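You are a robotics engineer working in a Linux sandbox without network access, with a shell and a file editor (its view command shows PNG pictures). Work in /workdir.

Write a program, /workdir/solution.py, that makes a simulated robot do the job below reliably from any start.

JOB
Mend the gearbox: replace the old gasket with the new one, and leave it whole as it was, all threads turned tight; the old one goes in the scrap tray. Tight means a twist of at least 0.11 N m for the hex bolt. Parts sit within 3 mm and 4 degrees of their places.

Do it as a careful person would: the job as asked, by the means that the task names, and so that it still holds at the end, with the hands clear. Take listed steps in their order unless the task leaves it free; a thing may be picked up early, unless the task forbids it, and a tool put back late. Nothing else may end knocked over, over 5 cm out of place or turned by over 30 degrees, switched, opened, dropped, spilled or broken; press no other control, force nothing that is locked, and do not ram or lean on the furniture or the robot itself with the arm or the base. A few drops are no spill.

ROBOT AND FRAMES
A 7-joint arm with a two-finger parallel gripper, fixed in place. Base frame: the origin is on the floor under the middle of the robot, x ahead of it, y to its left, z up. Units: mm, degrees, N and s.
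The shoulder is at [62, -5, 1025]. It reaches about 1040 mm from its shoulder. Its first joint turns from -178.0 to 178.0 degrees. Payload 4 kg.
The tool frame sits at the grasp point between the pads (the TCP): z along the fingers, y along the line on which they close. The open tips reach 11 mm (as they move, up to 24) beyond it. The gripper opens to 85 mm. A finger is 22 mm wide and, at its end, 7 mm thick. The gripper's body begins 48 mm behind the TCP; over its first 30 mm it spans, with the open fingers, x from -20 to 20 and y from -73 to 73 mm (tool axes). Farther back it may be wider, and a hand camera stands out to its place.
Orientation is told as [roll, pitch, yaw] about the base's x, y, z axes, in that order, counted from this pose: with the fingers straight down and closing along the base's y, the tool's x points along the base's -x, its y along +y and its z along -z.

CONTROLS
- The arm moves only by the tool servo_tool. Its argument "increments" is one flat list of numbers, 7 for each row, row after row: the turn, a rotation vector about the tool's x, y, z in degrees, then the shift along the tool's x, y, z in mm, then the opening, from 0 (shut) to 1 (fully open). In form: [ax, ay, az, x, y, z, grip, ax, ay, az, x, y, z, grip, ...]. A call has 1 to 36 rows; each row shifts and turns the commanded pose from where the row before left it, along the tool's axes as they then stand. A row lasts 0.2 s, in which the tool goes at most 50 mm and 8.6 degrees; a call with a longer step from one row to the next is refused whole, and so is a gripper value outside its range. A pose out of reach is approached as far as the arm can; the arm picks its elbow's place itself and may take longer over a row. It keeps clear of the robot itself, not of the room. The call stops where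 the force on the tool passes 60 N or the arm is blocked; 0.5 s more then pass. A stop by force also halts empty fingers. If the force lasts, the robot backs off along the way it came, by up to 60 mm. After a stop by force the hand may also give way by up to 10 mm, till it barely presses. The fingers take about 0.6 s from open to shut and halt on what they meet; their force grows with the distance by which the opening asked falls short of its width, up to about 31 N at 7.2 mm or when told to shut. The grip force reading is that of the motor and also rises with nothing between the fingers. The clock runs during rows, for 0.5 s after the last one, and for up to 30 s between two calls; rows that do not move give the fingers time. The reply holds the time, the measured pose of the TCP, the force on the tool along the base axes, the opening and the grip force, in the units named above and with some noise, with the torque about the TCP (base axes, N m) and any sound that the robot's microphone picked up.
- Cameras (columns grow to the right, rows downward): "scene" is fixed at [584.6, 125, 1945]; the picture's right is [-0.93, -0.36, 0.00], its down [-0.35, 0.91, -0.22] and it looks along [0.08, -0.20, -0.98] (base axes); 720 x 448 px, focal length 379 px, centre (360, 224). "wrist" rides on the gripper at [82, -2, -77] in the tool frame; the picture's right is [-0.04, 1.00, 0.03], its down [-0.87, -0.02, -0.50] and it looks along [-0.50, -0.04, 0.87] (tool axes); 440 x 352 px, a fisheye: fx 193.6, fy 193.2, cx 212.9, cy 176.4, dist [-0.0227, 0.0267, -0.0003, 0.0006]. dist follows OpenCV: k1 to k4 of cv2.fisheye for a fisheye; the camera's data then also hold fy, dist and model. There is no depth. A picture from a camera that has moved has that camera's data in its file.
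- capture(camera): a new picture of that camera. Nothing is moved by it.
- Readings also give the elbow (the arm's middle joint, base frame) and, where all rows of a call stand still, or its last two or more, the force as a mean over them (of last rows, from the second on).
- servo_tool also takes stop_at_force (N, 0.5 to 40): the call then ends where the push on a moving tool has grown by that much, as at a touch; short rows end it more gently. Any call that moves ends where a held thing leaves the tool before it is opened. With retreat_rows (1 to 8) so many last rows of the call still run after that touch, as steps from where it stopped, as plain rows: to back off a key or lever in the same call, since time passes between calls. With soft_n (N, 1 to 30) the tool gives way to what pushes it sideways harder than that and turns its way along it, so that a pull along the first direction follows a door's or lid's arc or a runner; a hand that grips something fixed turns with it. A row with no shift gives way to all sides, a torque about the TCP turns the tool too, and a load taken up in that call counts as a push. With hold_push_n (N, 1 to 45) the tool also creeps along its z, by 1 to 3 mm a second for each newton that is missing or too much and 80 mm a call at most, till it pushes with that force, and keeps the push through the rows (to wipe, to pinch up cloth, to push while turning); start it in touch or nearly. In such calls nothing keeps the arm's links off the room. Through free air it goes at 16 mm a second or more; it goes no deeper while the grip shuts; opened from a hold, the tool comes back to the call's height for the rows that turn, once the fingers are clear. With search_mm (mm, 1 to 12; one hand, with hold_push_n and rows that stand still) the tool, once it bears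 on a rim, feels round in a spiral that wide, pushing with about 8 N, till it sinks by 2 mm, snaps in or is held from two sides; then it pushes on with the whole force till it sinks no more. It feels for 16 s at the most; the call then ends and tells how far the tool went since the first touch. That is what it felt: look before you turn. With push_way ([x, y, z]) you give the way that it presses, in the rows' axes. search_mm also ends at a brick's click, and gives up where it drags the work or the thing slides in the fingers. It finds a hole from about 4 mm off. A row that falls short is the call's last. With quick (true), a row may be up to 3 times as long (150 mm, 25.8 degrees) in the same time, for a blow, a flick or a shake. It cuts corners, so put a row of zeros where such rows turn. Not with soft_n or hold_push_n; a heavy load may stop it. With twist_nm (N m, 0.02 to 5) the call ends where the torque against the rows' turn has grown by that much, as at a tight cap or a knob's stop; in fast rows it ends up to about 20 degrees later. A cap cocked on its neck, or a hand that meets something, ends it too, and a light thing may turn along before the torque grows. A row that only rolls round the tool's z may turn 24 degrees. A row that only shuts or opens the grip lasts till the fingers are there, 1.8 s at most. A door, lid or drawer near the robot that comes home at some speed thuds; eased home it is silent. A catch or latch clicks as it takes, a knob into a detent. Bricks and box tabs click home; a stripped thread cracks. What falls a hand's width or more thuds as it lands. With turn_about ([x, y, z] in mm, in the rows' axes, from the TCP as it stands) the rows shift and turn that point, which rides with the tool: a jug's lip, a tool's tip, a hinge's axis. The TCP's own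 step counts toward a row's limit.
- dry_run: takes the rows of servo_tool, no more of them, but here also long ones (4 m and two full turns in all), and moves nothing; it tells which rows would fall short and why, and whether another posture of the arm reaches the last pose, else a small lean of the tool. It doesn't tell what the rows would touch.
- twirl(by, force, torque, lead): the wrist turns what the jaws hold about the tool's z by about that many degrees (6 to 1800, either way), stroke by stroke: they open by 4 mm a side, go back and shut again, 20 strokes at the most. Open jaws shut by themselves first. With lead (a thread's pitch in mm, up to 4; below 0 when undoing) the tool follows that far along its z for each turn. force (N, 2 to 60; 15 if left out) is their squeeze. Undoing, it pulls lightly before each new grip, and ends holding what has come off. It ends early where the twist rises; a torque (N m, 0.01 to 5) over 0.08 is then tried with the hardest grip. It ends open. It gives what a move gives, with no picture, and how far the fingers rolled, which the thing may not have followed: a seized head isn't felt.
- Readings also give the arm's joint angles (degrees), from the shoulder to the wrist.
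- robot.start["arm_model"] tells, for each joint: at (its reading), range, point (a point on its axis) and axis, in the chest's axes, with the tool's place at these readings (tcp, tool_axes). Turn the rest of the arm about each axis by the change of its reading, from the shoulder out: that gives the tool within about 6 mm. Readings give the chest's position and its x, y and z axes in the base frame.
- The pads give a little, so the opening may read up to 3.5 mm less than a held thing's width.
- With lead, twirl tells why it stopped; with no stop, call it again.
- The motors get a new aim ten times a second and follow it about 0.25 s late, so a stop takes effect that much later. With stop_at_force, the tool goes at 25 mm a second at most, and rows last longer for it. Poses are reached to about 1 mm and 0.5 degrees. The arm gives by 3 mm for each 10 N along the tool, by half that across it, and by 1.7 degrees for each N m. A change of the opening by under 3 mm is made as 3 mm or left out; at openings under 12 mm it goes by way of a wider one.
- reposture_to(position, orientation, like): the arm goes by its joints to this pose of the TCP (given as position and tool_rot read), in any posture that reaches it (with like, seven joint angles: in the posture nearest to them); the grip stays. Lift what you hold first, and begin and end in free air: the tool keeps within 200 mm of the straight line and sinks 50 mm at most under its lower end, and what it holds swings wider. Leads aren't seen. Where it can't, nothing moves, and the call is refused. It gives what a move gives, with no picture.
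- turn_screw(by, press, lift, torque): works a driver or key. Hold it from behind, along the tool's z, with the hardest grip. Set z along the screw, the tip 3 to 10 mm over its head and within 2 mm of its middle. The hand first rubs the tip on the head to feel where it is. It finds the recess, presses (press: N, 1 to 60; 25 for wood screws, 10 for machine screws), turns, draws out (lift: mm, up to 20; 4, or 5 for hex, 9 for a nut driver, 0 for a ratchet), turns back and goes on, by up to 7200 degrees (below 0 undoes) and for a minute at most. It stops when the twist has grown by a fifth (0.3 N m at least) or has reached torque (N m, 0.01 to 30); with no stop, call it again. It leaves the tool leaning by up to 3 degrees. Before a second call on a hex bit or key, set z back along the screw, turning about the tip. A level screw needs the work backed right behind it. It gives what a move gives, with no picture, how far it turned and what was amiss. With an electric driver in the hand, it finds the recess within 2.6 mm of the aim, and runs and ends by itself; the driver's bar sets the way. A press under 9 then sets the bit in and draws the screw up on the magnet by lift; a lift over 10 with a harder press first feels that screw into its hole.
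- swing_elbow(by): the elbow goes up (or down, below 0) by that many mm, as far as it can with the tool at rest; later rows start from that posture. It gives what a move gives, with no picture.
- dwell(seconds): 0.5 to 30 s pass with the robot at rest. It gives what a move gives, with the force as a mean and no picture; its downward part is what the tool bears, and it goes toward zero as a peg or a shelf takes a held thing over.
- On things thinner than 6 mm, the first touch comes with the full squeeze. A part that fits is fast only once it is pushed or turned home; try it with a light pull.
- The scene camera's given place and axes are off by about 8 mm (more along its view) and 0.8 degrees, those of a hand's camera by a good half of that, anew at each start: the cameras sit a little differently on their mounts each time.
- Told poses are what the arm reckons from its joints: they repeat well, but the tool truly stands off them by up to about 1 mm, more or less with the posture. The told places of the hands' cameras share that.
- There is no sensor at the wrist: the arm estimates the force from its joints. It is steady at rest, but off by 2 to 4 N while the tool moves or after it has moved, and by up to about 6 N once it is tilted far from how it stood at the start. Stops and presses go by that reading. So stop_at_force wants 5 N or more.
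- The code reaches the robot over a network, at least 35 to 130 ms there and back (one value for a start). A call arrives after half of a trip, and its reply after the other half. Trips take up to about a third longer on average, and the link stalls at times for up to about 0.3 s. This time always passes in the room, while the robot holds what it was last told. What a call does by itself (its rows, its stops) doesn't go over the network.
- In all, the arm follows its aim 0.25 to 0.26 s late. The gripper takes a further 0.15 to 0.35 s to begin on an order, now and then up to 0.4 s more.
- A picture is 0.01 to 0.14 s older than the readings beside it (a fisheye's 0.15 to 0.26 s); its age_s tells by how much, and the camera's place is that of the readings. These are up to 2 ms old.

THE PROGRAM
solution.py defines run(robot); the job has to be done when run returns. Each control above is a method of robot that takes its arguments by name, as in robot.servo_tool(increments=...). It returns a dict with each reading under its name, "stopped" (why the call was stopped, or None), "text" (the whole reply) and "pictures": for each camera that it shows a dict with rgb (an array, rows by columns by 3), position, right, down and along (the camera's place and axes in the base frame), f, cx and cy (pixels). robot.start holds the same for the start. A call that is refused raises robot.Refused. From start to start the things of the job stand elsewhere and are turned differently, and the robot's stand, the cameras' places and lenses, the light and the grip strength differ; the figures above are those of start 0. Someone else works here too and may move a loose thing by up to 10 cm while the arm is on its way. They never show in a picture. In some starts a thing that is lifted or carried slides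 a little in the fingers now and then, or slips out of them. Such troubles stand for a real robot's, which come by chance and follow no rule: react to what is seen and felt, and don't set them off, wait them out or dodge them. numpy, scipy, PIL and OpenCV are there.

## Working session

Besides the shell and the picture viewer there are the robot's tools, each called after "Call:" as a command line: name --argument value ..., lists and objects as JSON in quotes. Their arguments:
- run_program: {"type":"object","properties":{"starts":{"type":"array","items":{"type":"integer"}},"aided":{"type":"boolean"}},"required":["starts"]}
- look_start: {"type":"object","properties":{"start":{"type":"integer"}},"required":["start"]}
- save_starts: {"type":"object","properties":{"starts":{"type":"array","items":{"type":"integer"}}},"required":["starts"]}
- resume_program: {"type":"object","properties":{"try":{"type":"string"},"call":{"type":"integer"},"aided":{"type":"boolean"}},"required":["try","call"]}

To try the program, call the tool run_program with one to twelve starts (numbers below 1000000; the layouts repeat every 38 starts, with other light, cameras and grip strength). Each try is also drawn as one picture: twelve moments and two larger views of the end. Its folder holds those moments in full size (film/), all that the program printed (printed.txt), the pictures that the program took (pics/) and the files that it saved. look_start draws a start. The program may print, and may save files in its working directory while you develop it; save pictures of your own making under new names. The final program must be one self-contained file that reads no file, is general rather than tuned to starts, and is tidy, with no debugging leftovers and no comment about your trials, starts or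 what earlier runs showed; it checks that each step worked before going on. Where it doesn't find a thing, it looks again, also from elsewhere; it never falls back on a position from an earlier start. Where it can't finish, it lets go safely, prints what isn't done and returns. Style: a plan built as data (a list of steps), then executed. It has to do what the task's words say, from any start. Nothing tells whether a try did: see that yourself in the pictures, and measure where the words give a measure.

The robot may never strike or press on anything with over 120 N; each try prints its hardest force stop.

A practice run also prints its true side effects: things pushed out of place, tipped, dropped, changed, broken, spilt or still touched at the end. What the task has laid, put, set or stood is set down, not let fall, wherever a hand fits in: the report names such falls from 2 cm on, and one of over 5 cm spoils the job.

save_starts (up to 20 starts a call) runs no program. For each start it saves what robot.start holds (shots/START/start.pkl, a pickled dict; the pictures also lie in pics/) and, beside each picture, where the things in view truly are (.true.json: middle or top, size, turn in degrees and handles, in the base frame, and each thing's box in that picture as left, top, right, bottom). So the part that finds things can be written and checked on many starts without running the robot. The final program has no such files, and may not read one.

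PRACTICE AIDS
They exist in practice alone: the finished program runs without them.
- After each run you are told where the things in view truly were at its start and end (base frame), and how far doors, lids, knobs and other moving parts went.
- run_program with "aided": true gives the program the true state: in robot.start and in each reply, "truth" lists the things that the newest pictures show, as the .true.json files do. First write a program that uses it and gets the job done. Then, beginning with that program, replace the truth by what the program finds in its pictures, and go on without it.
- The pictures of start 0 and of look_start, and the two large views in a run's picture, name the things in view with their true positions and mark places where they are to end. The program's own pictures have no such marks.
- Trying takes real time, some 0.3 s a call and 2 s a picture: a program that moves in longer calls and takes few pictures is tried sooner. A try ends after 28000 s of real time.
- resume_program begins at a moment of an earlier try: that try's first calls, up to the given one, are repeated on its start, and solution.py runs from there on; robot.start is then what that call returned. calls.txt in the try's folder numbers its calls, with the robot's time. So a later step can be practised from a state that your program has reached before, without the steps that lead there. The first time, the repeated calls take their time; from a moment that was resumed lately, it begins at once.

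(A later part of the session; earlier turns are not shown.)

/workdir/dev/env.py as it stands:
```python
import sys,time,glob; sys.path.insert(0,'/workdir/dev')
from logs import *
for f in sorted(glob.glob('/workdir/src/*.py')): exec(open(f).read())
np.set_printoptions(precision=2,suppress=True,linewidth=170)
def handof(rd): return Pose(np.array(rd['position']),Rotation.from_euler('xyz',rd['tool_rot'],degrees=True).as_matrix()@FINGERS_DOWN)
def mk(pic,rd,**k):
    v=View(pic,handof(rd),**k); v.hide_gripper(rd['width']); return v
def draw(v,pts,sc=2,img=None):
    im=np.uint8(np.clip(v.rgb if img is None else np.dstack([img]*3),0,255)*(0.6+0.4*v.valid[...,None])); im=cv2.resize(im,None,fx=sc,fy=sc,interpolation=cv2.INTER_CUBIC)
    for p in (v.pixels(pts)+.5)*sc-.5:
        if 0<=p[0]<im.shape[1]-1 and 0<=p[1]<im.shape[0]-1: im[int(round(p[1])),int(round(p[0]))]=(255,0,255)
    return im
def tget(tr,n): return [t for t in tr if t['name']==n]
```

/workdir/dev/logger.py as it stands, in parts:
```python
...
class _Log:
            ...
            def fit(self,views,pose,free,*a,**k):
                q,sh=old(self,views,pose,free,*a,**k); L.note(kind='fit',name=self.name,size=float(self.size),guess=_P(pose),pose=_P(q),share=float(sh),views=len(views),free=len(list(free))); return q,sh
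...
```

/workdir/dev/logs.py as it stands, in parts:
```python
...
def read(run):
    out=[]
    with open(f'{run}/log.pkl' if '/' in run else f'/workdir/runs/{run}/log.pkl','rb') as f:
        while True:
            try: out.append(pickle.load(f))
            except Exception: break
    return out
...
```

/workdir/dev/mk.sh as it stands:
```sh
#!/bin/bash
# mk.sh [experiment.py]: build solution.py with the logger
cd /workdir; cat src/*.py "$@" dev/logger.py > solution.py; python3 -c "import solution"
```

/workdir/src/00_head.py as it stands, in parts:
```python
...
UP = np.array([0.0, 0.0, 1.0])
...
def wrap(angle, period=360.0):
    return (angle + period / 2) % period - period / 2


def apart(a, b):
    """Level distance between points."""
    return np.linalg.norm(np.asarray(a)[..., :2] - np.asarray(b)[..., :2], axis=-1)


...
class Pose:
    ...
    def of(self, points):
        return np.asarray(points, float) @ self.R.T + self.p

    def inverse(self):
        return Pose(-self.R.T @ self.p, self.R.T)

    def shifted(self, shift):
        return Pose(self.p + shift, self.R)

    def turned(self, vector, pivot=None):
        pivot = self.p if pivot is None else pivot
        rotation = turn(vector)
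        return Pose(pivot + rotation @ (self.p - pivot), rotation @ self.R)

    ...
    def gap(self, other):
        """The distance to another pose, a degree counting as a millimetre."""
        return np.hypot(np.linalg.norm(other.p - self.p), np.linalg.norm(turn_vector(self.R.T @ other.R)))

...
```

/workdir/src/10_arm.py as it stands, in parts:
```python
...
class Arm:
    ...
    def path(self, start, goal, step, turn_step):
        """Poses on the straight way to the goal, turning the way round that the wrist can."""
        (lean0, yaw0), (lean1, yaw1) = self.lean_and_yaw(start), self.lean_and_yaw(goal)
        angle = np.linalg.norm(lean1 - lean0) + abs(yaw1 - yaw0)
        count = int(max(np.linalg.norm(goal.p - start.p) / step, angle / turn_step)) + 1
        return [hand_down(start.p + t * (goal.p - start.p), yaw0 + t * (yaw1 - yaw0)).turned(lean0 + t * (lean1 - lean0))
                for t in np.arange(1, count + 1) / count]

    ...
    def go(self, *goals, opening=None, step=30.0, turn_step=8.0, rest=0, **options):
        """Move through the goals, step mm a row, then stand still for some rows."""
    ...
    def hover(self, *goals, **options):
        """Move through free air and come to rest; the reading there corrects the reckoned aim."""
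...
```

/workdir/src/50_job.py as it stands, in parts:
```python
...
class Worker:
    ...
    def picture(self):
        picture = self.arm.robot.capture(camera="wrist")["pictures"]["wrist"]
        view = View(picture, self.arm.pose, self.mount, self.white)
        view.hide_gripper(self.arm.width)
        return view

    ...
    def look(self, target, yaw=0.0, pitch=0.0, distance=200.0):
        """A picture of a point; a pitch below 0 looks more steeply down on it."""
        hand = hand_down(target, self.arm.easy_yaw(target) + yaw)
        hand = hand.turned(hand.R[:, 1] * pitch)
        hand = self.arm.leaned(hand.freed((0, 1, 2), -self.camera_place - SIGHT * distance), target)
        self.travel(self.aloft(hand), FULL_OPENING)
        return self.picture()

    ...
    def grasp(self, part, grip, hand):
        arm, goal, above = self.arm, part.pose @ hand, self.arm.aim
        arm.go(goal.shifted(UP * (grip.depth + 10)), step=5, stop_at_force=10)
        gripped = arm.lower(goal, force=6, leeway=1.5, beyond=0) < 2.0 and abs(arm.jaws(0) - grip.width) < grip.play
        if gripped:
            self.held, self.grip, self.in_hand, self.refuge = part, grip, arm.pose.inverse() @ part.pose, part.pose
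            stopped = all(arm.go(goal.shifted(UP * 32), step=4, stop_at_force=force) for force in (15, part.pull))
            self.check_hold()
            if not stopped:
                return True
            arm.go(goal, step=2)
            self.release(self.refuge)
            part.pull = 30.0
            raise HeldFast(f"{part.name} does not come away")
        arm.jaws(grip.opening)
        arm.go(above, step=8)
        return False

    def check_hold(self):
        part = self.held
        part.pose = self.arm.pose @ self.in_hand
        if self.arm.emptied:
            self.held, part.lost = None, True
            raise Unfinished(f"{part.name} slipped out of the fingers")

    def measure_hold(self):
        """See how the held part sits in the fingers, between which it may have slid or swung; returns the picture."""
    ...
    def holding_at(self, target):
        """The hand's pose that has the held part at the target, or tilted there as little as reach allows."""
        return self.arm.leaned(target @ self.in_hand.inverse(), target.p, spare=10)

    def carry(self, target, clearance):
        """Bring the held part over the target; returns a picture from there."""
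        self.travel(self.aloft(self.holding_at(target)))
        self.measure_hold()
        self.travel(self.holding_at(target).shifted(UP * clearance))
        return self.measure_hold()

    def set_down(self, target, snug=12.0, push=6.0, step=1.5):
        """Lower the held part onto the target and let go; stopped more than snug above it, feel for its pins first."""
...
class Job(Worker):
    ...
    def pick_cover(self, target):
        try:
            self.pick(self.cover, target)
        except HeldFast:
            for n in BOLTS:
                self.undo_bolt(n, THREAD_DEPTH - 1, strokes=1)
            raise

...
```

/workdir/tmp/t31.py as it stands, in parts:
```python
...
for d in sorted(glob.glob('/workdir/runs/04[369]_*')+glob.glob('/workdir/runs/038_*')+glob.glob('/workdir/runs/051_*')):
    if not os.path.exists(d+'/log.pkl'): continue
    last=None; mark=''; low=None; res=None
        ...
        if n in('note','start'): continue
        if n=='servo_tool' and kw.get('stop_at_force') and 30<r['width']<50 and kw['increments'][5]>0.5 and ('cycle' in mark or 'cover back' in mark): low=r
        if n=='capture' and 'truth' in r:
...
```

Call:
run_program --starts '[52,56,57,58,59,60,61,62,63,68,71,75]' --aided true

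```text
start 52: the program ran to its end; ended at 1272 s after 347 calls; force stops 0; side effects: none; picture: runs/058_start52/film.png
truly, at the start (base frame, mm): new gasket middle [655.0, 162.0, 821.0], turned -98.0 degrees; side cover middle [587.0, -141.0, 882.0], turned -96.0 degrees; hex bolt middle [634.0, -80.0, 874.0], turned -96.0 degrees; hex bolt middle [547.0, -71.0, 875.0], turned 128.0 degrees; hex bolt middle [616.0, -200.0, 876.0], turned -108.0 degrees; hex bolt middle [540.0, -192.0, 876.0], turned -136.0 degrees; old gasket middle [575.0, -140.0, 860.0], turned -96.0 degrees; scrap top [616.0, -380.0, 809.0], turned -77.0 degrees; bolt block middle [598.0, -2.0, 820.0], turned -96.0 degrees
truly, at the end (base frame, mm): new gasket middle [575.0, -140.0, 860.0], turned -96.0 degrees; side cover middle [587.0, -141.0, 882.0], turned -96.0 degrees; hex bolt middle [634.0, -80.0, 874.0], turned -63.0 degrees; hex bolt middle [547.0, -71.0, 874.0], turned 50.0 degrees; hex bolt middle [616.0, -200.0, 874.0], turned -90.0 degrees; hex bolt middle [540.0, -192.0, 874.0], turned -130.0 degrees; old gasket middle [616.0, -379.0, 809.0], turned -77.0 degrees; scrap top [616.0, -380.0, 809.0], turned -77.0 degrees; bolt block middle [598.0, -2.0, 820.0], turned -96.0 degrees; gasket rest middle [661.0, 168.0, 812.0], turned -97.0 degrees
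truly, parts that move: choke lever turns from 0 (shut) to 45 (open) degrees: -0 at the start, -0 to -0 on the way, -0 at the end; fuel tap turns from 0 (shut) to 60 (open) degrees: 0.1 at the start, 0.1 to 0.1 on the way, 0.1 at the end; throttle lever turns from 0 (shut) to 30 (open) degrees: 0 at the start, 0 to 0 on the way, 0 at the end; ignition switch turns from 0 (shut) to 90 (open) degrees: 0 at the start, 0 to 0 on the way, 0 at the end
Trouble with the step 'lay the new gasket on the housing': the new gasket slipped out of the fingers
The gearbox is mended.

start 56: the program ran to its end; ended at 1162 s after 331 calls; force stops 0; side effects: none; picture: runs/058_start56/film.png
truly, at the start (base frame, mm): new gasket middle [608.0, 174.0, 811.0], turned 80.0 degrees; side cover middle [655.0, -124.0, 868.0], turned -90.0 degrees; hex bolt middle [693.0, -61.0, 861.0], turned -58.0 degrees; hex bolt middle [610.0, -61.0, 861.0], turned -30.0 degrees; hex bolt middle [688.0, -176.0, 861.0], turned 143.0 degrees; hex bolt middle [615.0, -177.0, 861.0], turned 50.0 degrees; old gasket middle [643.0, -124.0, 847.0], turned -90.0 degrees; scrap top [661.0, -373.0, 798.0], turned -110.0 degrees; scrap tray middle [661.0, -373.0, 809.0], turned -110.0 degrees
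truly, at the end (base frame, mm): new gasket middle [643.0, -124.0, 847.0], turned -90.0 degrees; side cover middle [655.0, -124.0, 868.0], turned -90.0 degrees; hex bolt middle [693.0, -61.0, 860.0], turned 12.0 degrees; hex bolt middle [610.0, -61.0, 860.0], turned 1.0 degrees; hex bolt middle [688.0, -176.0, 860.0], turned 175.0 degrees; hex bolt middle [615.0, -177.0, 860.0], turned 115.0 degrees; old gasket middle [661.0, -372.0, 799.0], turned -110.0 degrees; scrap top [661.0, -373.0, 798.0], turned -110.0 degrees; bolt block middle [633.0, 32.0, 811.0], turned -138.0 degrees; gasket rest middle [605.0, 175.0, 802.0], turned -88.0 degrees
truly, parts that move: choke lever turns from 0 (shut) to 45 (open) degrees: -0 at the start, -0 to -0 on the way, -0 at the end; fuel tap turns from 0 (shut) to 60 (open) degrees: 0.1 at the start, 0.1 to 0.1 on the way, 0.1 at the end; throttle lever turns from 0 (shut) to 30 (open) degrees: 0 at the start, 0 to 0 on the way, 0 at the end; ignition switch turns from 0 (shut) to 90 (open) degrees: 0 at the start, 0 to 0 on the way, 0 at the end
The gearbox is mended.

start 57: the program ran to its end; ended at 918 s after 326 calls; force stops 0; side effects: none; picture: runs/058_start57/film.png
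truly, at the start (base frame, mm): new gasket middle [718.0, 193.0, 818.0], turned 44.0 degrees; side cover middle [671.0, -115.0, 876.0], turned -95.0 degrees; hex bolt middle [716.0, -55.0, 868.0], turned -95.0 degrees; hex bolt middle [632.0, -47.0, 868.0], turned -95.0 degrees; hex bolt middle [700.0, -172.0, 869.0], turned -122.0 degrees; hex bolt middle [626.0, -164.0, 869.0], turned -78.0 degrees; old gasket middle [659.0, -114.0, 855.0], turned -95.0 degrees; scrap top [649.0, -361.0, 805.0], turned -107.0 degrees; gasket rest middle [696.0, 199.0, 809.0], turned -128.0 degrees; bolt block middle [733.0, 60.0, 816.0], turned -65.0 degrees
truly, at the end (base frame, mm): new gasket middle [659.0, -114.0, 855.0], turned -95.0 degrees; side cover middle [671.0, -115.0, 876.0], turned -95.0 degrees; hex bolt middle [748.0, -56.0, 811.0], turned -143.0 degrees; hex bolt middle [632.0, -47.0, 874.0], turned -82.0 degrees; hex bolt middle [700.0, -172.0, 874.0], turned -176.0 degrees; hex bolt middle [626.0, -164.0, 874.0], turned -129.0 degrees; old gasket middle [642.0, -360.0, 805.0], turned -106.0 degrees; scrap top [649.0, -361.0, 805.0], turned -107.0 degrees; bolt block middle [733.0, 60.0, 816.0], turned -65.0 degrees; gasket rest middle [696.0, 199.0, 809.0], turned -128.0 degrees
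truly, parts that move: fuel tap turns from 0 (shut) to 60 (open) degrees: 0.1 at the start, 0.1 to 0.1 on the way, 0.1 at the end; choke lever turns from 0 (shut) to 45 (open) degrees: -0 at the start, -0 to -0 on the way, -0 at the end; throttle lever turns from 0 (shut) to 30 (open) degrees: 0 at the start, 0 to 0 on the way, 0 at the end; ignition switch turns from 0 (shut) to 90 (open) degrees: 0 at the start, 0 to 0 on the way, 0 at the end
Trouble with the step 'screw bolt 1 in': bolt 1 slipped out of the fingers
Trouble with the step 'screw bolt 1 in': bolt 1 could not be gripped
Trouble with the step 'screw bolt 1 in': bolt 1 could not be gripped
Trouble with the step 'screw bolt 1 in': bolt 1 could not be gripped
Trouble with the step 'screw bolt 1 in': bolt 1 could not be gripped
Not done: screw bolt 1 in; screw bolt 2 in; screw bolt 3 in; screw bolt 4 in; tighten bolt 1; tighten bolt 2; tighten bolt 3; tighten bolt 4; inspect the work

start 58: the program ran to its end; ended at 1278 s after 334 calls; force stops 0; side effects: none; picture: runs/058_start58/film.png
truly, at the start (base frame, mm): new gasket middle [761.0, 344.0, 815.0], turned -104.0 degrees; side cover middle [699.0, 8.0, 872.0], turned -92.0 degrees; old gasket middle [687.0, 8.0, 851.0], turned -92.0 degrees; scrap top [724.0, -229.0, 802.0], turned -94.0 degrees
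truly, at the end (base frame, mm): new gasket middle [687.0, 8.0, 851.0], turned -91.0 degrees; side cover middle [699.0, 7.0, 872.0], turned -92.0 degrees; hex bolt middle [739.0, 70.0, 864.0], turned -35.0 degrees; hex bolt middle [656.0, 72.0, 864.0], turned -172.0 degrees; hex bolt middle [731.0, -46.0, 864.0], turned 34.0 degrees; hex bolt middle [658.0, -44.0, 864.0], turned 4.0 degrees; old gasket middle [722.0, -228.0, 803.0], turned -94.0 degrees; scrap top [724.0, -229.0, 802.0], turned -94.0 degrees; bolt block middle [728.0, 181.0, 812.0], turned -74.0 degrees
truly, parts that move: fuel tap turns from 0 (shut) to 60 (open) degrees: 0.1 at the start, 0.1 to 0.1 on the way, 0.1 at the end; choke lever turns from 0 (shut) to 45 (open) degrees: -0 at the start, -0 to -0 on the way, -0 at the end; throttle lever turns from 0 (shut) to 30 (open) degrees: 0 at the start, 0 to 0 on the way, 0 at the end; ignition switch turns from 0 (shut) to 90 (open) degrees: 0 at the start, 0 to 0 on the way, 0 at the end
The gearbox is mended.

start 59: the program ran to its end; ended at 1075 s after 311 calls; force stops 0; side effects: none; picture: runs/058_start59/film.png
truly, at the start (base frame, mm): new gasket middle [707.0, 354.0, 809.0], turned 107.0 degrees; side cover middle [666.0, 33.0, 869.0], turned -90.0 degrees; hex bolt middle [706.0, 98.0, 861.0], turned -90.0 degrees; hex bolt middle [619.0, 99.0, 863.0], turned 83.0 degrees; hex bolt middle [701.0, -22.0, 862.0], turned -27.0 degrees; hex bolt middle [625.0, -22.0, 862.0], turned -169.0 degrees; old gasket middle [654.0, 33.0, 847.0], turned -90.0 degrees; scrap top [703.0, -185.0, 796.0], turned -81.0 degrees
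truly, at the end (base frame, mm): new gasket middle [654.0, 33.0, 847.0], turned -90.0 degrees; side cover middle [666.0, 33.0, 869.0], turned -90.0 degrees; hex bolt middle [706.0, 98.0, 861.0], turned 44.0 degrees; hex bolt middle [619.0, 99.0, 861.0], turned -133.0 degrees; hex bolt middle [701.0, -22.0, 861.0], turned 157.0 degrees; hex bolt middle [625.0, -22.0, 861.0], turned 36.0 degrees; old gasket middle [696.0, -184.0, 797.0], turned -81.0 degrees; scrap top [703.0, -185.0, 796.0], turned -81.0 degrees; bolt block middle [638.0, 198.0, 810.0], turned 92.0 degrees; scrap tray middle [703.0, -185.0, 807.0], turned -81.0 degrees
truly, parts that move: fuel tap turns from 0 (shut) to 60 (open) degrees: 0.1 at the start, 0.1 to 0.1 on the way, 0.1 at the end; choke lever turns from 0 (shut) to 45 (open) degrees: -0 at the start, -0 to -0 on the way, -0 at the end; throttle lever turns from 0 (shut) to 30 (open) degrees: 0 at the start, 0 to 0 on the way, 0 at the end; ignition switch turns from 0 (shut) to 90 (open) degrees: 0 at the start, 0 to 0 on the way, 0 at the end
The gearbox is mended.

start 60: the program ran to its end; ended at 1483 s after 415 calls; force stops 0; side effects: none; picture: runs/058_start60/film.png
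truly, at the start (base frame, mm): new gasket middle [743.0, 87.0, 823.0], turned 60.0 degrees; side cover middle [650.0, -188.0, 884.0], turned -97.0 degrees; hex bolt middle [699.0, -126.0, 875.0], turned -97.0 degrees; hex bolt middle [611.0, -116.0, 876.0], turned 142.0 degrees; hex bolt middle [678.0, -248.0, 877.0], turned 16.0 degrees; hex bolt middle [601.0, -239.0, 876.0], turned 158.0 degrees; old gasket middle [638.0, -187.0, 862.0], turned -97.0 degrees; scrap top [633.0, -421.0, 809.0], turned -97.0 degrees; bolt block middle [654.0, -24.0, 819.0], turned -107.0 degrees
truly, at the end (base frame, mm): new gasket middle [638.0, -187.0, 862.0], turned -97.0 degrees; side cover middle [650.0, -188.0, 884.0], turned -97.0 degrees; hex bolt middle [699.0, -126.0, 875.0], turned 180.0 degrees; hex bolt middle [611.0, -116.0, 875.0], turned 7.0 degrees; hex bolt middle [678.0, -248.0, 875.0], turned -9.0 degrees; hex bolt middle [601.0, -239.0, 875.0], turned 109.0 degrees; old gasket middle [628.0, -421.0, 810.0], turned -97.0 degrees; scrap top [633.0, -421.0, 809.0], turned -97.0 degrees; bolt block middle [654.0, -24.0, 819.0], turned -107.0 degrees; gasket rest middle [746.0, 90.0, 813.0], turned -98.0 degrees
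truly, parts that move: fuel tap turns from 0 (shut) to 60 (open) degrees: 0.1 at the start, 0.1 to 0.1 on the way, 0.1 at the end; choke lever turns from 0 (shut) to 45 (open) degrees: -0 at the start, -0 to -0 on the way, -0 at the end; throttle lever turns from 0 (shut) to 30 (open) degrees: 0 at the start, 0 to 0 on the way, 0 at the end; ignition switch turns from 0 (shut) to 90 (open) degrees: 0 at the start, 0 to 0 on the way, 0 at the end
Trouble with the step 'take the cover off': the cover slipped out of the fingers
Trouble with the step 'take the cover off': the cover does not come away
Trouble with the step 'put the cover back': the cover slipped out of the fingers
The gearbox is mended.

start 61: the program ran to its end; ended at 1069 s after 311 calls; force stops 0; side effects: none; picture: runs/058_start61/film.png
truly, at the start (base frame, mm): new gasket middle [553.0, 299.0, 811.0], turned -98.0 degrees; side cover middle [554.0, -6.0, 869.0], turned -85.0 degrees; hex bolt middle [588.0, 62.0, 861.0], turned -85.0 degrees; hex bolt middle [504.0, 55.0, 863.0], turned 12.0 degrees; hex bolt middle [593.0, -56.0, 861.0], turned -85.0 degrees; hex bolt middle [518.0, -62.0, 862.0], turned 70.0 degrees; old gasket middle [542.0, -7.0, 848.0], turned -85.0 degrees; scrap top [641.0, -221.0, 798.0], turned -91.0 degrees; scrap tray middle [641.0, -221.0, 808.0], turned -91.0 degrees
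truly, at the end (base frame, mm): new gasket middle [542.0, -7.0, 848.0], turned -85.0 degrees; side cover middle [554.0, -5.0, 869.0], turned -85.0 degrees; hex bolt middle [588.0, 62.0, 861.0], turned -7.0 degrees; hex bolt middle [504.0, 55.0, 861.0], turned 111.0 degrees; hex bolt middle [593.0, -56.0, 861.0], turned -24.0 degrees; hex bolt middle [518.0, -62.0, 861.0], turned 158.0 degrees; old gasket middle [636.0, -219.0, 798.0], turned -91.0 degrees; scrap top [641.0, -221.0, 798.0], turned -91.0 degrees; bolt block middle [543.0, 171.0, 808.0], turned -100.0 degrees; scrap tray middle [641.0, -221.0, 808.0], turned -91.0 degrees; gasket rest middle [552.0, 301.0, 802.0], turned -100.0 degrees
truly, parts that move: choke lever turns from 0 (shut) to 45 (open) degrees: -0 at the start, -0 to -0 on the way, -0 at the end; throttle lever turns from 0 (shut) to 30 (open) degrees: 0 at the start, 0 to 0 on the way, 0 at the end; fuel tap turns from 0 (shut) to 60 (open) degrees: 0.1 at the start, 0.1 to 0.1 on the way, 0.1 at the end
The gearbox is mended.

start 62: the program ran to its end; ended at 1233 s after 336 calls; force stops 0; side effects: none; picture: runs/058_start62/film.png
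truly, at the start (base frame, mm): new gasket middle [717.0, 277.0, 823.0], turned 136.0 degrees; side cover middle [708.0, -66.0, 884.0], turned -91.0 degrees; hex bolt middle [749.0, -1.0, 875.0], turned -91.0 degrees; hex bolt middle [662.0, 1.0, 877.0], turned -99.0 degrees; hex bolt middle [742.0, -122.0, 876.0], turned 157.0 degrees; hex bolt middle [665.0, -121.0, 875.0], turned -91.0 degrees; old gasket middle [695.0, -66.0, 862.0], turned -91.0 degrees; scrap top [701.0, -297.0, 810.0], turned -104.0 degrees
truly, at the end (base frame, mm): new gasket middle [695.0, -66.0, 862.0], turned -91.0 degrees; side cover middle [708.0, -66.0, 883.0], turned -91.0 degrees; hex bolt middle [749.0, -1.0, 875.0], turned -23.0 degrees; hex bolt middle [662.0, 1.0, 875.0], turned -27.0 degrees; hex bolt middle [742.0, -122.0, 875.0], turned -165.0 degrees; hex bolt middle [665.0, -121.0, 875.0], turned -37.0 degrees; old gasket middle [702.0, -296.0, 811.0], turned -104.0 degrees; scrap top [701.0, -297.0, 810.0], turned -104.0 degrees; bolt block middle [757.0, 95.0, 821.0], turned -88.0 degrees
truly, parts that move: fuel tap turns from 0 (shut) to 60 (open) degrees: 0.1 at the start, 0.1 to 0.1 on the way, 0.1 at the end; choke lever turns from 0 (shut) to 45 (open) degrees: -0 at the start, -0 to -0 on the way, -0 at the end; throttle lever turns from 0 (shut) to 30 (open) degrees: 0 at the start, 0 to 0 on the way, 0 at the end; ignition switch turns from 0 (shut) to 90 (open) degrees: 0 at the start, 0 to 0 on the way, 0 at the end
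The gearbox is mended.

start 63: the program ran to its end; ended at 1325 s after 321 calls; force stops 0; side effects: none; picture: runs/058_start63/film.png
truly, at the start (base frame, mm): new gasket middle [738.0, 235.0, 813.0], turned 82.0 degrees; side cover middle [673.0, -49.0, 871.0], turned -91.0 degrees; hex bolt middle [713.0, 14.0, 864.0], turned -71.0 degrees; hex bolt middle [629.0, 15.0, 865.0], turned 143.0 degrees; hex bolt middle [706.0, -103.0, 864.0], turned 173.0 degrees; hex bolt middle [632.0, -101.0, 863.0], turned -91.0 degrees; old gasket middle [661.0, -49.0, 850.0], turned -91.0 degrees; scrap top [706.0, -292.0, 801.0], turned -101.0 degrees
truly, at the end (base frame, mm): new gasket middle [661.0, -49.0, 850.0], turned -91.0 degrees; side cover middle [673.0, -49.0, 871.0], turned -91.0 degrees; hex bolt middle [713.0, 14.0, 863.0], turned -47.0 degrees; hex bolt middle [629.0, 15.0, 863.0], turned 50.0 degrees; hex bolt middle [706.0, -103.0, 863.0], turned 100.0 degrees; hex bolt middle [632.0, -101.0, 863.0], turned 152.0 degrees; old gasket middle [702.0, -289.0, 801.0], turned -101.0 degrees; scrap top [706.0, -292.0, 801.0], turned -101.0 degrees; bolt block middle [645.0, 126.0, 812.0], turned -107.0 degrees
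truly, parts that move: fuel tap turns from 0 (shut) to 60 (open) degrees: 0.1 at the start, 0.1 to 0.1 on the way, 0.1 at the end; choke lever turns from 0 (shut) to 45 (open) degrees: -0 at the start, -0 to -0 on the way, -0 at the end; throttle lever turns from 0 (shut) to 30 (open) degrees: 0 at the start, 0 to 0 on the way, 0 at the end; ignition switch turns from 0 (shut) to 90 (open) degrees: 0 at the start, 0 to 0 on the way, 0 at the end
The gearbox is mended.

start 68: the program ran to its end; ended at 1306 s after 333 calls; force stops 0; side effects: none; picture: runs/058_start68/film.png
truly, at the start (base frame, mm): new gasket middle [499.0, 419.0, 812.0], turned 136.0 degrees; side cover middle [569.0, 108.0, 868.0], turned -85.0 degrees; hex bolt middle [601.0, 173.0, 860.0], turned -85.0 degrees; hex bolt middle [519.0, 166.0, 861.0], turned -62.0 degrees; hex bolt middle [607.0, 59.0, 860.0], turned -85.0 degrees; hex bolt middle [535.0, 52.0, 860.0], turned -85.0 degrees; old gasket middle [557.0, 106.0, 847.0], turned -85.0 degrees; scrap top [562.0, -129.0, 798.0], turned -82.0 degrees; bolt block middle [595.0, 246.0, 810.0], turned -78.0 degrees; gasket rest middle [506.0, 420.0, 803.0], turned -63.0 degrees
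truly, at the end (base frame, mm): new gasket middle [557.0, 106.0, 847.0], turned -85.0 degrees; side cover middle [569.0, 108.0, 868.0], turned -85.0 degrees; hex bolt middle [601.0, 173.0, 860.0], turned 151.0 degrees; hex bolt middle [519.0, 166.0, 860.0], turned 111.0 degrees; hex bolt middle [607.0, 59.0, 860.0], turned 127.0 degrees; hex bolt middle [535.0, 52.0, 860.0], turned 154.0 degrees; old gasket middle [558.0, -128.0, 799.0], turned -82.0 degrees; scrap top [562.0, -129.0, 798.0], turned -82.0 degrees; scrap tray middle [562.0, -129.0, 810.0], turned -82.0 degrees; bolt block middle [595.0, 246.0, 810.0], turned -78.0 degrees
truly, parts that move: fuel tap turns from 0 (shut) to 60 (open) degrees: 0.1 at the start, 0.1 to 0.1 on the way, 0.1 at the end; choke lever turns from 0 (shut) to 45 (open) degrees: -0 at the start, -0 to -0 on the way, -0 at the end; throttle lever turns from 0 (shut) to 30 (open) degrees: 0 at the start, 0 to 0 on the way, 0 at the end
The gearbox is mended.

start 71: the program ran to its end; ended at 1306 s after 342 calls; force stops 0; side effects: none; picture: runs/058_start71/film.png
truly, at the start (base frame, mm): new gasket middle [717.0, 208.0, 812.0], turned 94.0 degrees; side cover middle [686.0, -142.0, 870.0], turned -94.0 degrees; hex bolt middle [729.0, -81.0, 862.0], turned -94.0 degrees; hex bolt middle [645.0, -75.0, 864.0], turned 23.0 degrees; hex bolt middle [716.0, -197.0, 863.0], turned -126.0 degrees; hex bolt middle [642.0, -192.0, 862.0], turned -94.0 degrees; old gasket middle [674.0, -141.0, 849.0], turned -94.0 degrees; scrap top [658.0, -389.0, 799.0], turned -94.0 degrees; bolt block middle [713.0, 43.0, 809.0], turned -70.0 degrees; gasket rest middle [712.0, 197.0, 803.0], turned -81.0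 degrees
truly, at the end (base frame, mm): new gasket middle [674.0, -141.0, 849.0], turned -94.0 degrees; side cover middle [686.0, -142.0, 870.0], turned -94.0 degrees; hex bolt middle [729.0, -81.0, 862.0], turned 21.0 degrees; hex bolt middle [645.0, -75.0, 862.0], turned 137.0 degrees; hex bolt middle [716.0, -197.0, 862.0], turned 10.0 degrees; hex bolt middle [642.0, -192.0, 862.0], turned -1.0 degrees; old gasket middle [657.0, -389.0, 800.0], turned -94.0 degrees; scrap top [658.0, -389.0, 799.0], turned -94.0 degrees; bolt block middle [713.0, 43.0, 809.0], turned -70.0 degrees; gasket rest middle [712.0, 197.0, 803.0], turned -81.0 degrees
truly, parts that move: fuel tap turns from 0 (shut) to 60 (open) degrees: 0.1 at the start, 0.1 to 0.1 on the way, 0.1 at the end; choke lever turns from 0 (shut) to 45 (open) degrees: -0 at the start, -0 to -0 on the way, -0 at the end; throttle lever turns from 0 (shut) to 30 (open) degrees: 0 at the start, 0 to 0 on the way, 0 at the end; ignition switch turns from 0 (shut) to 90 (open) degrees: 0 at the start, 0 to 0 on the way, 0 at the end
The gearbox is mended.

start 75: the program ran to its end; ended at 1114 s after 311 calls; force stops 0; side effects: none; picture: runs/058_start75/film.png
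truly, at the start (base frame, mm): new gasket middle [779.0, 269.0, 816.0], turned -95.0 degrees; side cover middle [700.0, -12.0, 877.0], turned -93.0 degrees; hex bolt middle [743.0, 51.0, 869.0], turned -93.0 degrees; hex bolt middle [657.0, 55.0, 869.0], turned -93.0 degrees; hex bolt middle [732.0, -69.0, 869.0], turned -93.0 degrees; hex bolt middle [657.0, -65.0, 869.0], turned -93.0 degrees; old gasket middle [688.0, -12.0, 856.0], turned -93.0 degrees; scrap top [676.0, -239.0, 804.0], turned -100.0 degrees; scrap tray middle [676.0, -239.0, 815.0], turned -100.0 degrees
truly, at the end (base frame, mm): new gasket middle [688.0, -12.0, 856.0], turned -93.0 degrees; side cover middle [700.0, -12.0, 877.0], turned -93.0 degrees; hex bolt middle [743.0, 51.0, 869.0], turned 16.0 degrees; hex bolt middle [657.0, 55.0, 869.0], turned 18.0 degrees; hex bolt middle [732.0, -69.0, 869.0], turned 2.0 degrees; hex bolt middle [657.0, -65.0, 869.0], turned 5.0 degrees; old gasket middle [671.0, -239.0, 805.0], turned -100.0 degrees; scrap top [676.0, -239.0, 804.0], turned -100.0 degrees; bolt block middle [746.0, 141.0, 819.0], turned 72.0 degrees; scrap tray middle [676.0, -239.0, 815.0], turned -100.0 degrees
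truly, parts that move: fuel tap turns from 0 (shut) to 60 (open) degrees: 0.1 at the start, 0.1 to 0.1 on the way, 0.1 at the end; choke lever turns from 0 (shut) to 45 (open) degrees: -0 at the start, -0 to -0 on the way, -0 at the end; throttle lever turns from 0 (shut) to 30 (open) degrees: 0 at the start, 0 to 0 on the way, 0 at the end; ignition switch turns from 0 (shut) to 90 (open) degrees: 0 at the start, 0 to 0 on the way, 0 at the end
The gearbox is mended.
```

```bash
cd /workdir && sed -i "s#for d in sorted(.*#for d in sorted(glob.glob('/workdir/runs/%s_*'%sys.argv[1])):#; s#kw\['increments'\]\[5\]>0.5#kw['increments'][5]>0.3#" tmp/t31.py && python3 tmp/t31.py 058; echo; cat > tmp/t32.py <<'E'
exec(open('/workdir/dev/env.py').read())
k=0; a,b=int(sys.argv[2]),int(sys.argv[3])
for n,kw,r in read(sys.argv[1]):
    if n=='mark' and a<=k<=b: print('##',r)
    if n in('mark','note','start'): continue
    k+=1
    if a<=k<=b:
        if n=='capture': print(k,'   ',*['%s(%d %d %d y%d t%d)'%(t['name'][0],*t['centre'],t['yaw'],t['tilt']) for t in r['truth'] if t['name'] in('side cover','hex bolt','new gasket')])
        else: print(k,r['position'],r['contact_force'],r['width'],r.get('heard',''),(r['stopped'] or '')[:30])
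E
python3 - <<'E'
exec(open('/workdir/dev/env.py').read())
print([(kw['title'],kw['n']) for n,kw,r in read('058_start57') if n=='note' and kw['kind']=='step'][9:])
E
```

```text
058/52 d7 off1 t0 17 -27 | 058/56 d6 off0 t0 -1 0 -1 -1 | 058/57 d6 off0 t0 OUT -70 -19 | 058/58 d7 off1 t0 171 35 -6 | 058/59 d5 off1 t0 -68 -69 1 1 | 058/60 d6 off1 t1 1 2 63 3 | 058/61 d6 off1 t0 0 -4 -1 0 | 058/62 d6 off1 t0 0 1 0 0 | 058/63 d8 off1 t0 138 0 0 0 | 058/68 d8 off1 t0 -3 -42 -12 14 | 058/71 d8 off1 t1 0 0 -1 6 | 058/75 d6 off0 t0 -1 0 0 -1 | 
[('take the cover off', 122), ('put the old gasket in the scrap tray', 154), ('lay the new gasket on the housing', 158), ('put the cover back', 184), ('screw bolt 1 in', 208), ('screw bolt 1 in', 249), ('screw bolt 1 in', 268), ('screw bolt 1 in', 287), ('screw bolt 1 in', 306), ('take the hand away', 325)]
```

```bash
cd /workdir && python3 tmp/t32.py 058_start57 190 203; python3 tmp/t32.py 058_start57 236 252
```

```text
190 [838.6, -57.0, 882.7] [-1.3, -0.5, -5.4] 40.0  
191 [668.7, -106.3, 964.7] [0.5, 0.5, -5.3] 40.0  
192     n(659 -114 855 y-95 t0) s(671 -114 935 y-95 t0) h(699 -171 927 y-106 t0) h(626 -164 927 y-110 t0)
193 [668.1, -107.0, 923.8] [0.3, -1.2, -2.6] 40.0  
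194     n(659 -114 855 y-95 t0) s(671 -115 894 y-95 t0) h(699 -171 886 y-106 t0) h(625 -165 886 y-110 t0)
195 [668.4, -106.4, 920.8] [-0.2, -1.4, -2.8] 40.0  
196 [667.9, -106.6, 908.4] [0.7, 0.1, -0.9] 40.0  stopped in row 31: the force o
197 [668.7, -105.9, 906.2] [0.2, -0.1, -0.4] 40.0  stopped in row 14: the force o
198 [668.6, -105.9, 906.4] [0.0, -0.2, 0.1] 68.5  
199 [668.1, -106.0, 935.8] [-0.3, -0.1, -1.6] 68.5  
200 [661.7, -83.3, 957.1] [-1.1, -0.7, 0.3] 85.2  
201     n(659 -114 855 y-95 t0) s(671 -115 876 y-95 t0) h(745 -43 812 y79 t105) h(632 -47 874 y-82 t0) h(700 -172 874 y-176 t0) h(626 -164 874 y-129 t0)
202 [657.1, -132.7, 957.3] [-0.4, 0.8, -0.4] 85.2  
203     n(659 -114 855 y-95 t0) s(671 -115 876 y-95 t0) h(745 -43 812 y79 t105) h(632 -47 874 y-82 t0) h(700 -172 874 y-176 t0) h(626 -164 874 y-129 t0)
236 [727.8, -17.4, 985.0] [0.0, -0.6, -0.3] 85.2  
237     n(659 -114 855 y-95 t0) s(671 -115 876 y-95 t0) h(745 -43 812 y79 t105) h(632 -47 874 y-82 t0) h(700 -172 874 y-176 t0) h(626 -164 874 y-129 t0)
238 [722.1, -49.7, 945.1] [-0.2, 0.5, 0.3] 85.2  
239     n(659 -114 855 y-95 t0) s(671 -115 876 y-95 t0) h(745 -43 812 y79 t105) h(632 -47 874 y-82 t0) h(700 -172 874 y-176 t0) h(626 -164 874 y-129 t0)
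240 [717.3, -18.1, 945.3] [-0.5, -0.5, -0.2] 85.2  
241     n(659 -114 855 y-95 t0) s(671 -115 876 y-95 t0) h(745 -43 812 y79 t105) h(632 -47 874 y-82 t0) h(700 -172 874 y-176 t0) h(626 -164 874 y-129 t0)
242 [770.0, -48.7, 865.7] [-0.3, -0.2, -1.6] 27.6  
243     n(659 -114 855 y-95 t0) s(671 -115 876 y-95 t0) h(745 -43 812 y79 t105) h(700 -172 874 y-176 t0) h(626 -164 874 y-129 t0)
244 [768.2, -46.3, 842.9] [0.0, -2.0, 0.7] 27.6  
245 [767.9, -47.6, 826.8] [0.4, -1.9, 1.0] 27.6  
246 [768.0, -47.7, 826.7] [0.4, -1.9, 1.0] 14.3  
247 [767.8, -47.5, 858.9] [0.4, -1.1, -1.1] 0.0  stopped in row 8: the held thi
248 [767.8, -47.5, 858.8] [0.4, -1.1, -1.0] 0.0  
249 [767.8, -47.5, 858.7] [0.4, -1.1, -1.0] 24.8  
## screw bolt 1 in
250 [715.7, -55.1, 931.0] [-0.7, -1.5, 0.8] 24.8  
251 [715.8, -55.3, 913.2] [0.0, -0.6, 1.6] 24.8  
252 [715.6, -55.2, 912.9] [-0.2, -0.9, 0.8] 0.0  
```

```bash
cd /workdir && cat > tmp/t33.py <<'E'
exec(open('/workdir/dev/env.py').read())
for run in sys.argv[1:]:
    last=None; mark=''; res=[]
    for n,kw,r in read(run):
        if n=='mark': mark=r; continue
        if n=='start': continue
        if n=='note':
            if kw['kind']=='step' and kw['state']['seat']: seat=np.array(kw['state']['seat'][0])
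            continue
        if n=='servo_tool': w=r['width']
        if n=='capture' and 'cycle' in mark:
            tr=r['truth']; c=tget(tr,'side cover')
            if last and w>60 and c and apart(c[0]['centre'],seat)<8:
                g=tget(last,'new gasket'); out=[]
                for b in tget(tr,'hex bolt'):
                    a=[x for x in tget(last,'hex bolt') if apart(x['centre'],b['centre'])<8]
                    if a: out.append(abs(int(wrap(b['yaw']-a[0]['yaw']))))
                    elif b['tilt']>20: out.append(999)
                res.append('%s%d'%('?' if not g else 'L' if g[0]['centre'][2]<seat[2]+4 else 'c',max(out)))
            last=tr if 30<w<50 else None
    print(run,*res)
E
python3 tmp/t33.py 051_start33 051_start44 051_start48 051_start53 051_start54 051_start55 056_start55 057_start53; cut -c1-260 runs/050_start53/printed.txt | head -30
```

```text
051_start33 L16 c1 c5 c0 c15 c4 c48 c6 c7
051_start44 L25 c71 c2 c11 c4 c8 c34 c14
051_start48 L6 c24
051_start53 L999 c15 c7 c11 c3 c10 c36 c31
051_start54 L27 L999 c15 c6 c3 c17 c1 c26
051_start55 L0 c2 c18 L157 c128 c7 c44 c11
056_start55 L3 L1 c4 c8 c5 c9 c1 c15 c23 c38 c5 c50 c15 c10 c37 c14 c11 c5 c67 c12 c10 c20 c1 c1 c23 c7 c7 c21 c3 c47 c9 c26 c12 c116 c74 c36 c14 c10 c60
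057_start53 L2 c2 c15 c60 c3 c0 c1 c1 c1 c0 c5 c1 c37 c38 c23 c3
915.7 [-2.37, -1.33, -4.52]  ('sid', 638, -64, 887, 3) ('hex', 675, 4, 877, 3) ('hex', 590, -1, 881, 3) ('hex', 676, -117, 878, 3) ('hex', 600, -121, 882, 3)
914.9 [-2.33, -1.24, -4.49]  ('sid', 638, -64, 887, 3) ('hex', 675, 3, 876, 3) ('hex', 590, -2, 880, 3) ('hex', 676, -117, 877, 3) ('hex', 600, -121, 881, 3)
913.5 [0.02, 1.01, -4.62]  ('sid', 639, -64, 885, 3) ('hex', 676, 4, 874, 0) ('hex', 590, -1, 878, 3) ('hex', 675, -117, 876, 3) ('hex', 601, -121, 880, 3)
913.4 [1.1, 1.52, -4.22]  ('sid', 639, -63, 885, 3) ('hex', 676, 4, 874, 0) ('hex', 590, -1, 878, 3) ('hex', 675, -117, 876, 3) ('hex', 600, -120, 880, 3)
913.0 [1.02, 1.35, -3.12]  ('sid', 639, -64, 885, 3) ('hex', 676, 4, 874, 0) ('hex', 590, -1, 878, 3) ('hex', 675, -117, 876, 3) ('hex', 600, -121, 879, 3)
911.7 [1.72, 0.69, -3.68]  ('sid', 639, -64, 883, 3) ('hex', 676, 4, 874, 0) ('hex', 590, -1, 878, 3) ('hex', 676, -116, 874, 0) ('hex', 601, -121, 877, 3)
911.3 [0.45, 0.53, -2.04]  ('sid', 639, -64, 883, 2) ('hex', 676, 4, 874, 0) ('hex', 590, -1, 877, 2) ('hex', 676, -116, 874, 0) ('hex', 600, -120, 876, 2)
911.1 [1.0, 0.19, -1.88]  ('sid', 639, -64, 883, 2) ('hex', 676, 4, 874, 0) ('hex', 590, -1, 877, 2) ('hex', 676, -116, 874, 0) ('hex', 599, -120, 876, 2)
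908.9 [1.67, 0.35, -1.81]  ('sid', 639, -64, 880, 2) ('hex', 676, 4, 874, 0) ('hex', 590, 0, 874, 0) ('hex', 676, -116, 874, 0) ('hex', 600, -120, 874, 0)
908.6 [0.71, 1.13, -1.41]  ('sid', 639, -64, 880, 2) ('hex', 676, 4, 874, 0) ('hex', 590, 0, 874, 0) ('hex', 676, -116, 874, 0) ('hex', 600, -120, 874, 0)
907.6 [1.96, -0.08, -0.9]  ('sid', 639, -64, 879, 2) ('hex', 676, 4, 874, 0) ('hex', 590, 0, 874, 0) ('hex', 676, -116, 874, 0) ('hex', 600, -120, 874, 0)
907.1 [0.71, 0.5, 0.62]  ('sid', 639, -64, 878, 2) ('hex', 676, 4, 874, 0) ('hex', 590, 0, 874, 0) ('hex', 676, -116, 874, 0) ('hex', 600, -120, 874, 0)
907.0 [-2.05, -1.28, -0.59]  ('sid', 639, -64, 877, 0) ('hex', 676, 4, 874, 0) ('hex', 590, 0, 874, 0) ('hex', 676, -116, 874, 0) ('hex', 600, -120, 874, 0)
```

```bash
cd /workdir && cat > tmp/t34.py <<'E'
exec(open('/workdir/dev/env.py').read())
import os
rows=[]
for d in sorted(sum([glob.glob('/workdir/runs/%s_*'%a) for a in sys.argv[1:]],[])):
    if not os.path.exists(d+'/log.pkl'): continue
    last=None; mark=''; low=None; old=None; gf=None; g=None
    for n,kw,r in read(d):
        if n=='mark': mark=r; continue
        if n=='note':
            if kw['kind']=='step' and kw['state']['seat']: seat=Pose(*map(np.array,kw['state']['seat']))
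            if kw['kind']=='fit' and 'new gasket' in kw['name']: gf=Pose(*map(np.array,kw['pose']))
            continue
        if n=='start': continue
        if n=='servo_tool' and kw.get('stop_at_force') and 30<r['width']<50 and kw['increments'][5]>0.3 and ('cycle' in mark or 'cover back' in mark): low=r
        if n=='capture' and 'truth' in r:
            tr=r['truth']
            if old is None and tget(tr,'old gasket'): old=tget(tr,'old gasket')[0]
            if low and last and tget(tr,'side cover'):
                out=[]
                for b in tget(tr,'hex bolt'):
                    a=[x for x in tget(last,'hex bolt') if apart(x['centre'],b['centre'])<8]
                    if b['tilt']>20 and not a: out.append(999)
                    elif a: out.append(abs(int(wrap(b['yaw']-a[0]['yaw']))))
                rel=seat.inverse()@gf; g2=(tget(tr,'new gasket') or [g])[0]
                rows.append((max(out),'%s j%d true(%d %d %d|%d) moved(%d %d|%d) fit(%.1f %.1f|%.1f)'%(d[14:].replace('_start','/'),max(out),*(np.array(g['centre'])-old['centre']),g['yaw']-old['yaw'],*(np.array(g2['centre'])-g['centre'])[:2],g2['yaw']-g['yaw'],*rel.p[:2],rel.yaw))); break
            if tget(tr,'new gasket'): g=tget(tr,'new gasket')[0]
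            low=None; last=tr
for r in sorted(rows): print(r[1])
E
python3 tmp/t34.py 043 046 049 051 058 2>&1 | tail -50
```

```text
051/55 j0 true(0 1 0|0) moved(0 0|0) fit(-0.8 -0.7|-0.1)
046/116 j1 true(0 -1 0|0) moved(0 1|0) fit(0.6 0.1|0.0)
046/72 j1 true(0 0 0|1) moved(0 0|-1) fit(0.1 -0.1|0.0)
058/56 j1 true(0 0 0|0) moved(0 0|0) fit(-0.7 -0.4|0.1)
058/62 j1 true(0 -1 0|0) moved(0 1|0) fit(0.3 -0.5|0.1)
058/75 j1 true(0 0 0|0) moved(0 0|0) fit(-0.6 -0.1|-0.1)
043/23 j3 true(1 1 0|0) moved(-1 0|0) fit(-0.6 0.3|0.2)
046/69 j3 true(0 -1 0|0) moved(0 0|0) fit(-0.2 -0.4|-0.1)
058/61 j4 true(0 0 0|0) moved(0 0|0) fit(-0.0 -0.1|0.3)
049/41 j5 true(-1 0 0|0) moved(1 0|0) fit(0.1 -0.4|-0.1)
051/48 j6 true(0 0 0|0) moved(0 0|0) fit(-0.4 0.2|-0.0)
058/71 j6 true(0 0 0|0) moved(0 0|0) fit(0.3 0.3|-0.2)
049/50 j8 true(0 0 0|0) moved(0 -1|0) fit(-0.1 0.1|0.5)
043/19 j10 true(0 0 0|0) moved(0 1|0) fit(0.3 -0.3|0.2)
049/45 j10 true(0 0 0|0) moved(0 0|0) fit(-0.5 -0.1|-0.3)
046/73 j11 true(0 0 0|0) moved(0 0|0) fit(0.4 -0.5|0.1)
046/115 j12 true(0 0 0|0) moved(0 0|0) fit(-0.1 0.4|-0.2)
046/66 j13 true(0 0 0|0) moved(0 0|0) fit(-0.3 0.4|0.1)
051/33 j16 true(1 0 0|0) moved(-1 0|0) fit(-0.1 0.7|-0.1)
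049/43 j17 true(0 0 0|0) moved(0 0|0) fit(-0.2 0.3|-0.1)
049/46 j17 true(0 -1 0|0) moved(0 1|0) fit(0.3 0.3|-0.0)
051/44 j25 true(0 -1 0|0) moved(0 1|0) fit(0.3 0.0|0.1)
051/54 j27 true(0 0 0|0) moved(0 0|0) fit(-0.1 -0.1|0.1)
058/52 j27 true(0 -1 0|0) moved(0 1|0) fit(0.2 0.2|0.1)
046/64 j34 true(0 0 0|-1) moved(0 0|1) fit(0.2 0.4|-0.2)
043/25 j42 true(0 0 0|0) moved(0 0|0) fit(-0.1 -0.5|0.2)
049/42 j42 true(0 0 0|0) moved(0 0|0) fit(0.3 0.0|-0.3)
058/68 j42 true(1 0 0|0) moved(-1 0|0) fit(0.5 0.3|-0.1)
043/37 j59 true(0 0 0|0) moved(0 0|0) fit(-0.3 0.1|-0.0)
058/60 j63 true(0 0 0|0) moved(0 0|0) fit(-0.4 0.5|0.1)
049/51 j67 true(-1 0 0|0) moved(1 0|0) fit(-0.7 -0.4|-0.1)
058/59 j69 true(0 0 0|0) moved(0 0|0) fit(-1.3 0.3|0.3)
046/65 j71 true(1 0 0|0) moved(-1 0|0) fit(0.0 0.0|-0.2)
043/17 j75 true(0 0 0|0) moved(0 0|0) fit(0.1 -0.3|0.0)
049/47 j83 true(1 0 0|0) moved(0 0|-1) fit(-0.2 0.4|-0.4)
046/74 j100 true(0 0 0|0) moved(0 0|0) fit(-1.1 0.2|0.2)
043/16 j101 true(0 0 0|0) moved(0 0|0) fit(-0.1 0.3|0.0)
046/67 j103 true(0 0 0|0) moved(0 0|0) fit(0.0 -0.1|0.1)
049/49 j111 true(0 0 0|0) moved(0 0|0) fit(0.3 -0.1|-0.0)
043/18 j119 true(0 0 0|0) moved(0 0|0) fit(-0.2 -0.3|0.1)
058/63 j138 true(0 0 0|0) moved(0 0|0) fit(-0.6 0.3|0.3)
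058/58 j171 true(0 -1 0|0) moved(0 0|1) fit(0.5 -0.5|-0.2)
046/70 j174 true(0 -1 0|0) moved(0 0|0) fit(0.1 -0.1|0.1)
049/48 j999 true(-1 0 0|0) moved(1 1|-1) fit(-0.6 -0.5|0.0)
049/53 j999 true(0 0 0|0) moved(-1 1|0) fit(-0.1 -0.4|-0.0)
051/53 j999 true(-1 0 0|0) moved(1 1|-1) fit(-0.1 -0.6|0.2)
058/57 j999 true(0 0 0|0) moved(0 0|0) fit(0.1 -0.1|0.3)
```

```bash
cd /workdir && cat > tmp/ex30.py <<'E'

_RES=[]
def _dip(job,name,tilt):
    arm,L=job.arm,job.arm.robot; seat=job.seat
    tgt=seat.turned(seat.R[:,1]*-tilt,seat.of([-57,0,0]))
    for _ in range(3):
        a=arm.aim; arm.hover(job.holding_at(tgt).shifted(UP*16),step=5); h=job.in_hand
        job.measure_hold()
        if h.gap(job.in_hand)<0.8: break
    before=dict(L.truth); goal=job.holding_at(tgt)
    arm.go(goal.shifted(UP*13),step=3)
    arm.go(goal.shifted(UP*3),job.holding_at(seat).shifted(UP*3),step=1.5,turn_step=0.7,stop_at_force=12)
    job.picture(); out=[]; bad=False
    for b in L.truth['hex bolt']:
        a=[x for x in before['hex bolt'] if apart(x['centre'],b['centre'])<8]
        if b['tilt']>20: out.append(999); bad=True
        elif a: out.append(abs(int(wrap(b['yaw']-a[0]['yaw']))))
    print(name+str(max(out)),end=' ')
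    g=job.holding_at(seat)
    arm.go(g.shifted(UP*8).turned(seat.R[:,0]*4,seat.p),g.shifted(UP*15).turned(seat.R[:,0]*4,seat.p),g.shifted(UP*24),step=3)
    job.check_hold()
    return bad
_TODO=[('T',3)]*12+[('L',0)]*12
def _cycle(job):
    while _TODO:
        job.pick_cover(job.seat); job.carry(job.seat,18); h0=job.in_hand
        for k in range(4):
            if not _TODO: break
            if _dip(job,*_TODO.pop(0)): _TODO.clear()
            if job.in_hand.gap(h0)>7: break
        job.refuge=job.aside; job.carry(job.aside,22); job.set_down(job.aside)
        job.look(job.aside.p)
        if sum(b['tilt']<20 for b in job.arm.robot.truth['hex bolt'])<4: print('MISSING'); _TODO.clear()
PLAN=PLAN[:12]+[('cycle',_cycle)]
ATTEMPTS=3
E
dev/mk.sh tmp/ex30.py
```

```text
(no output)
```

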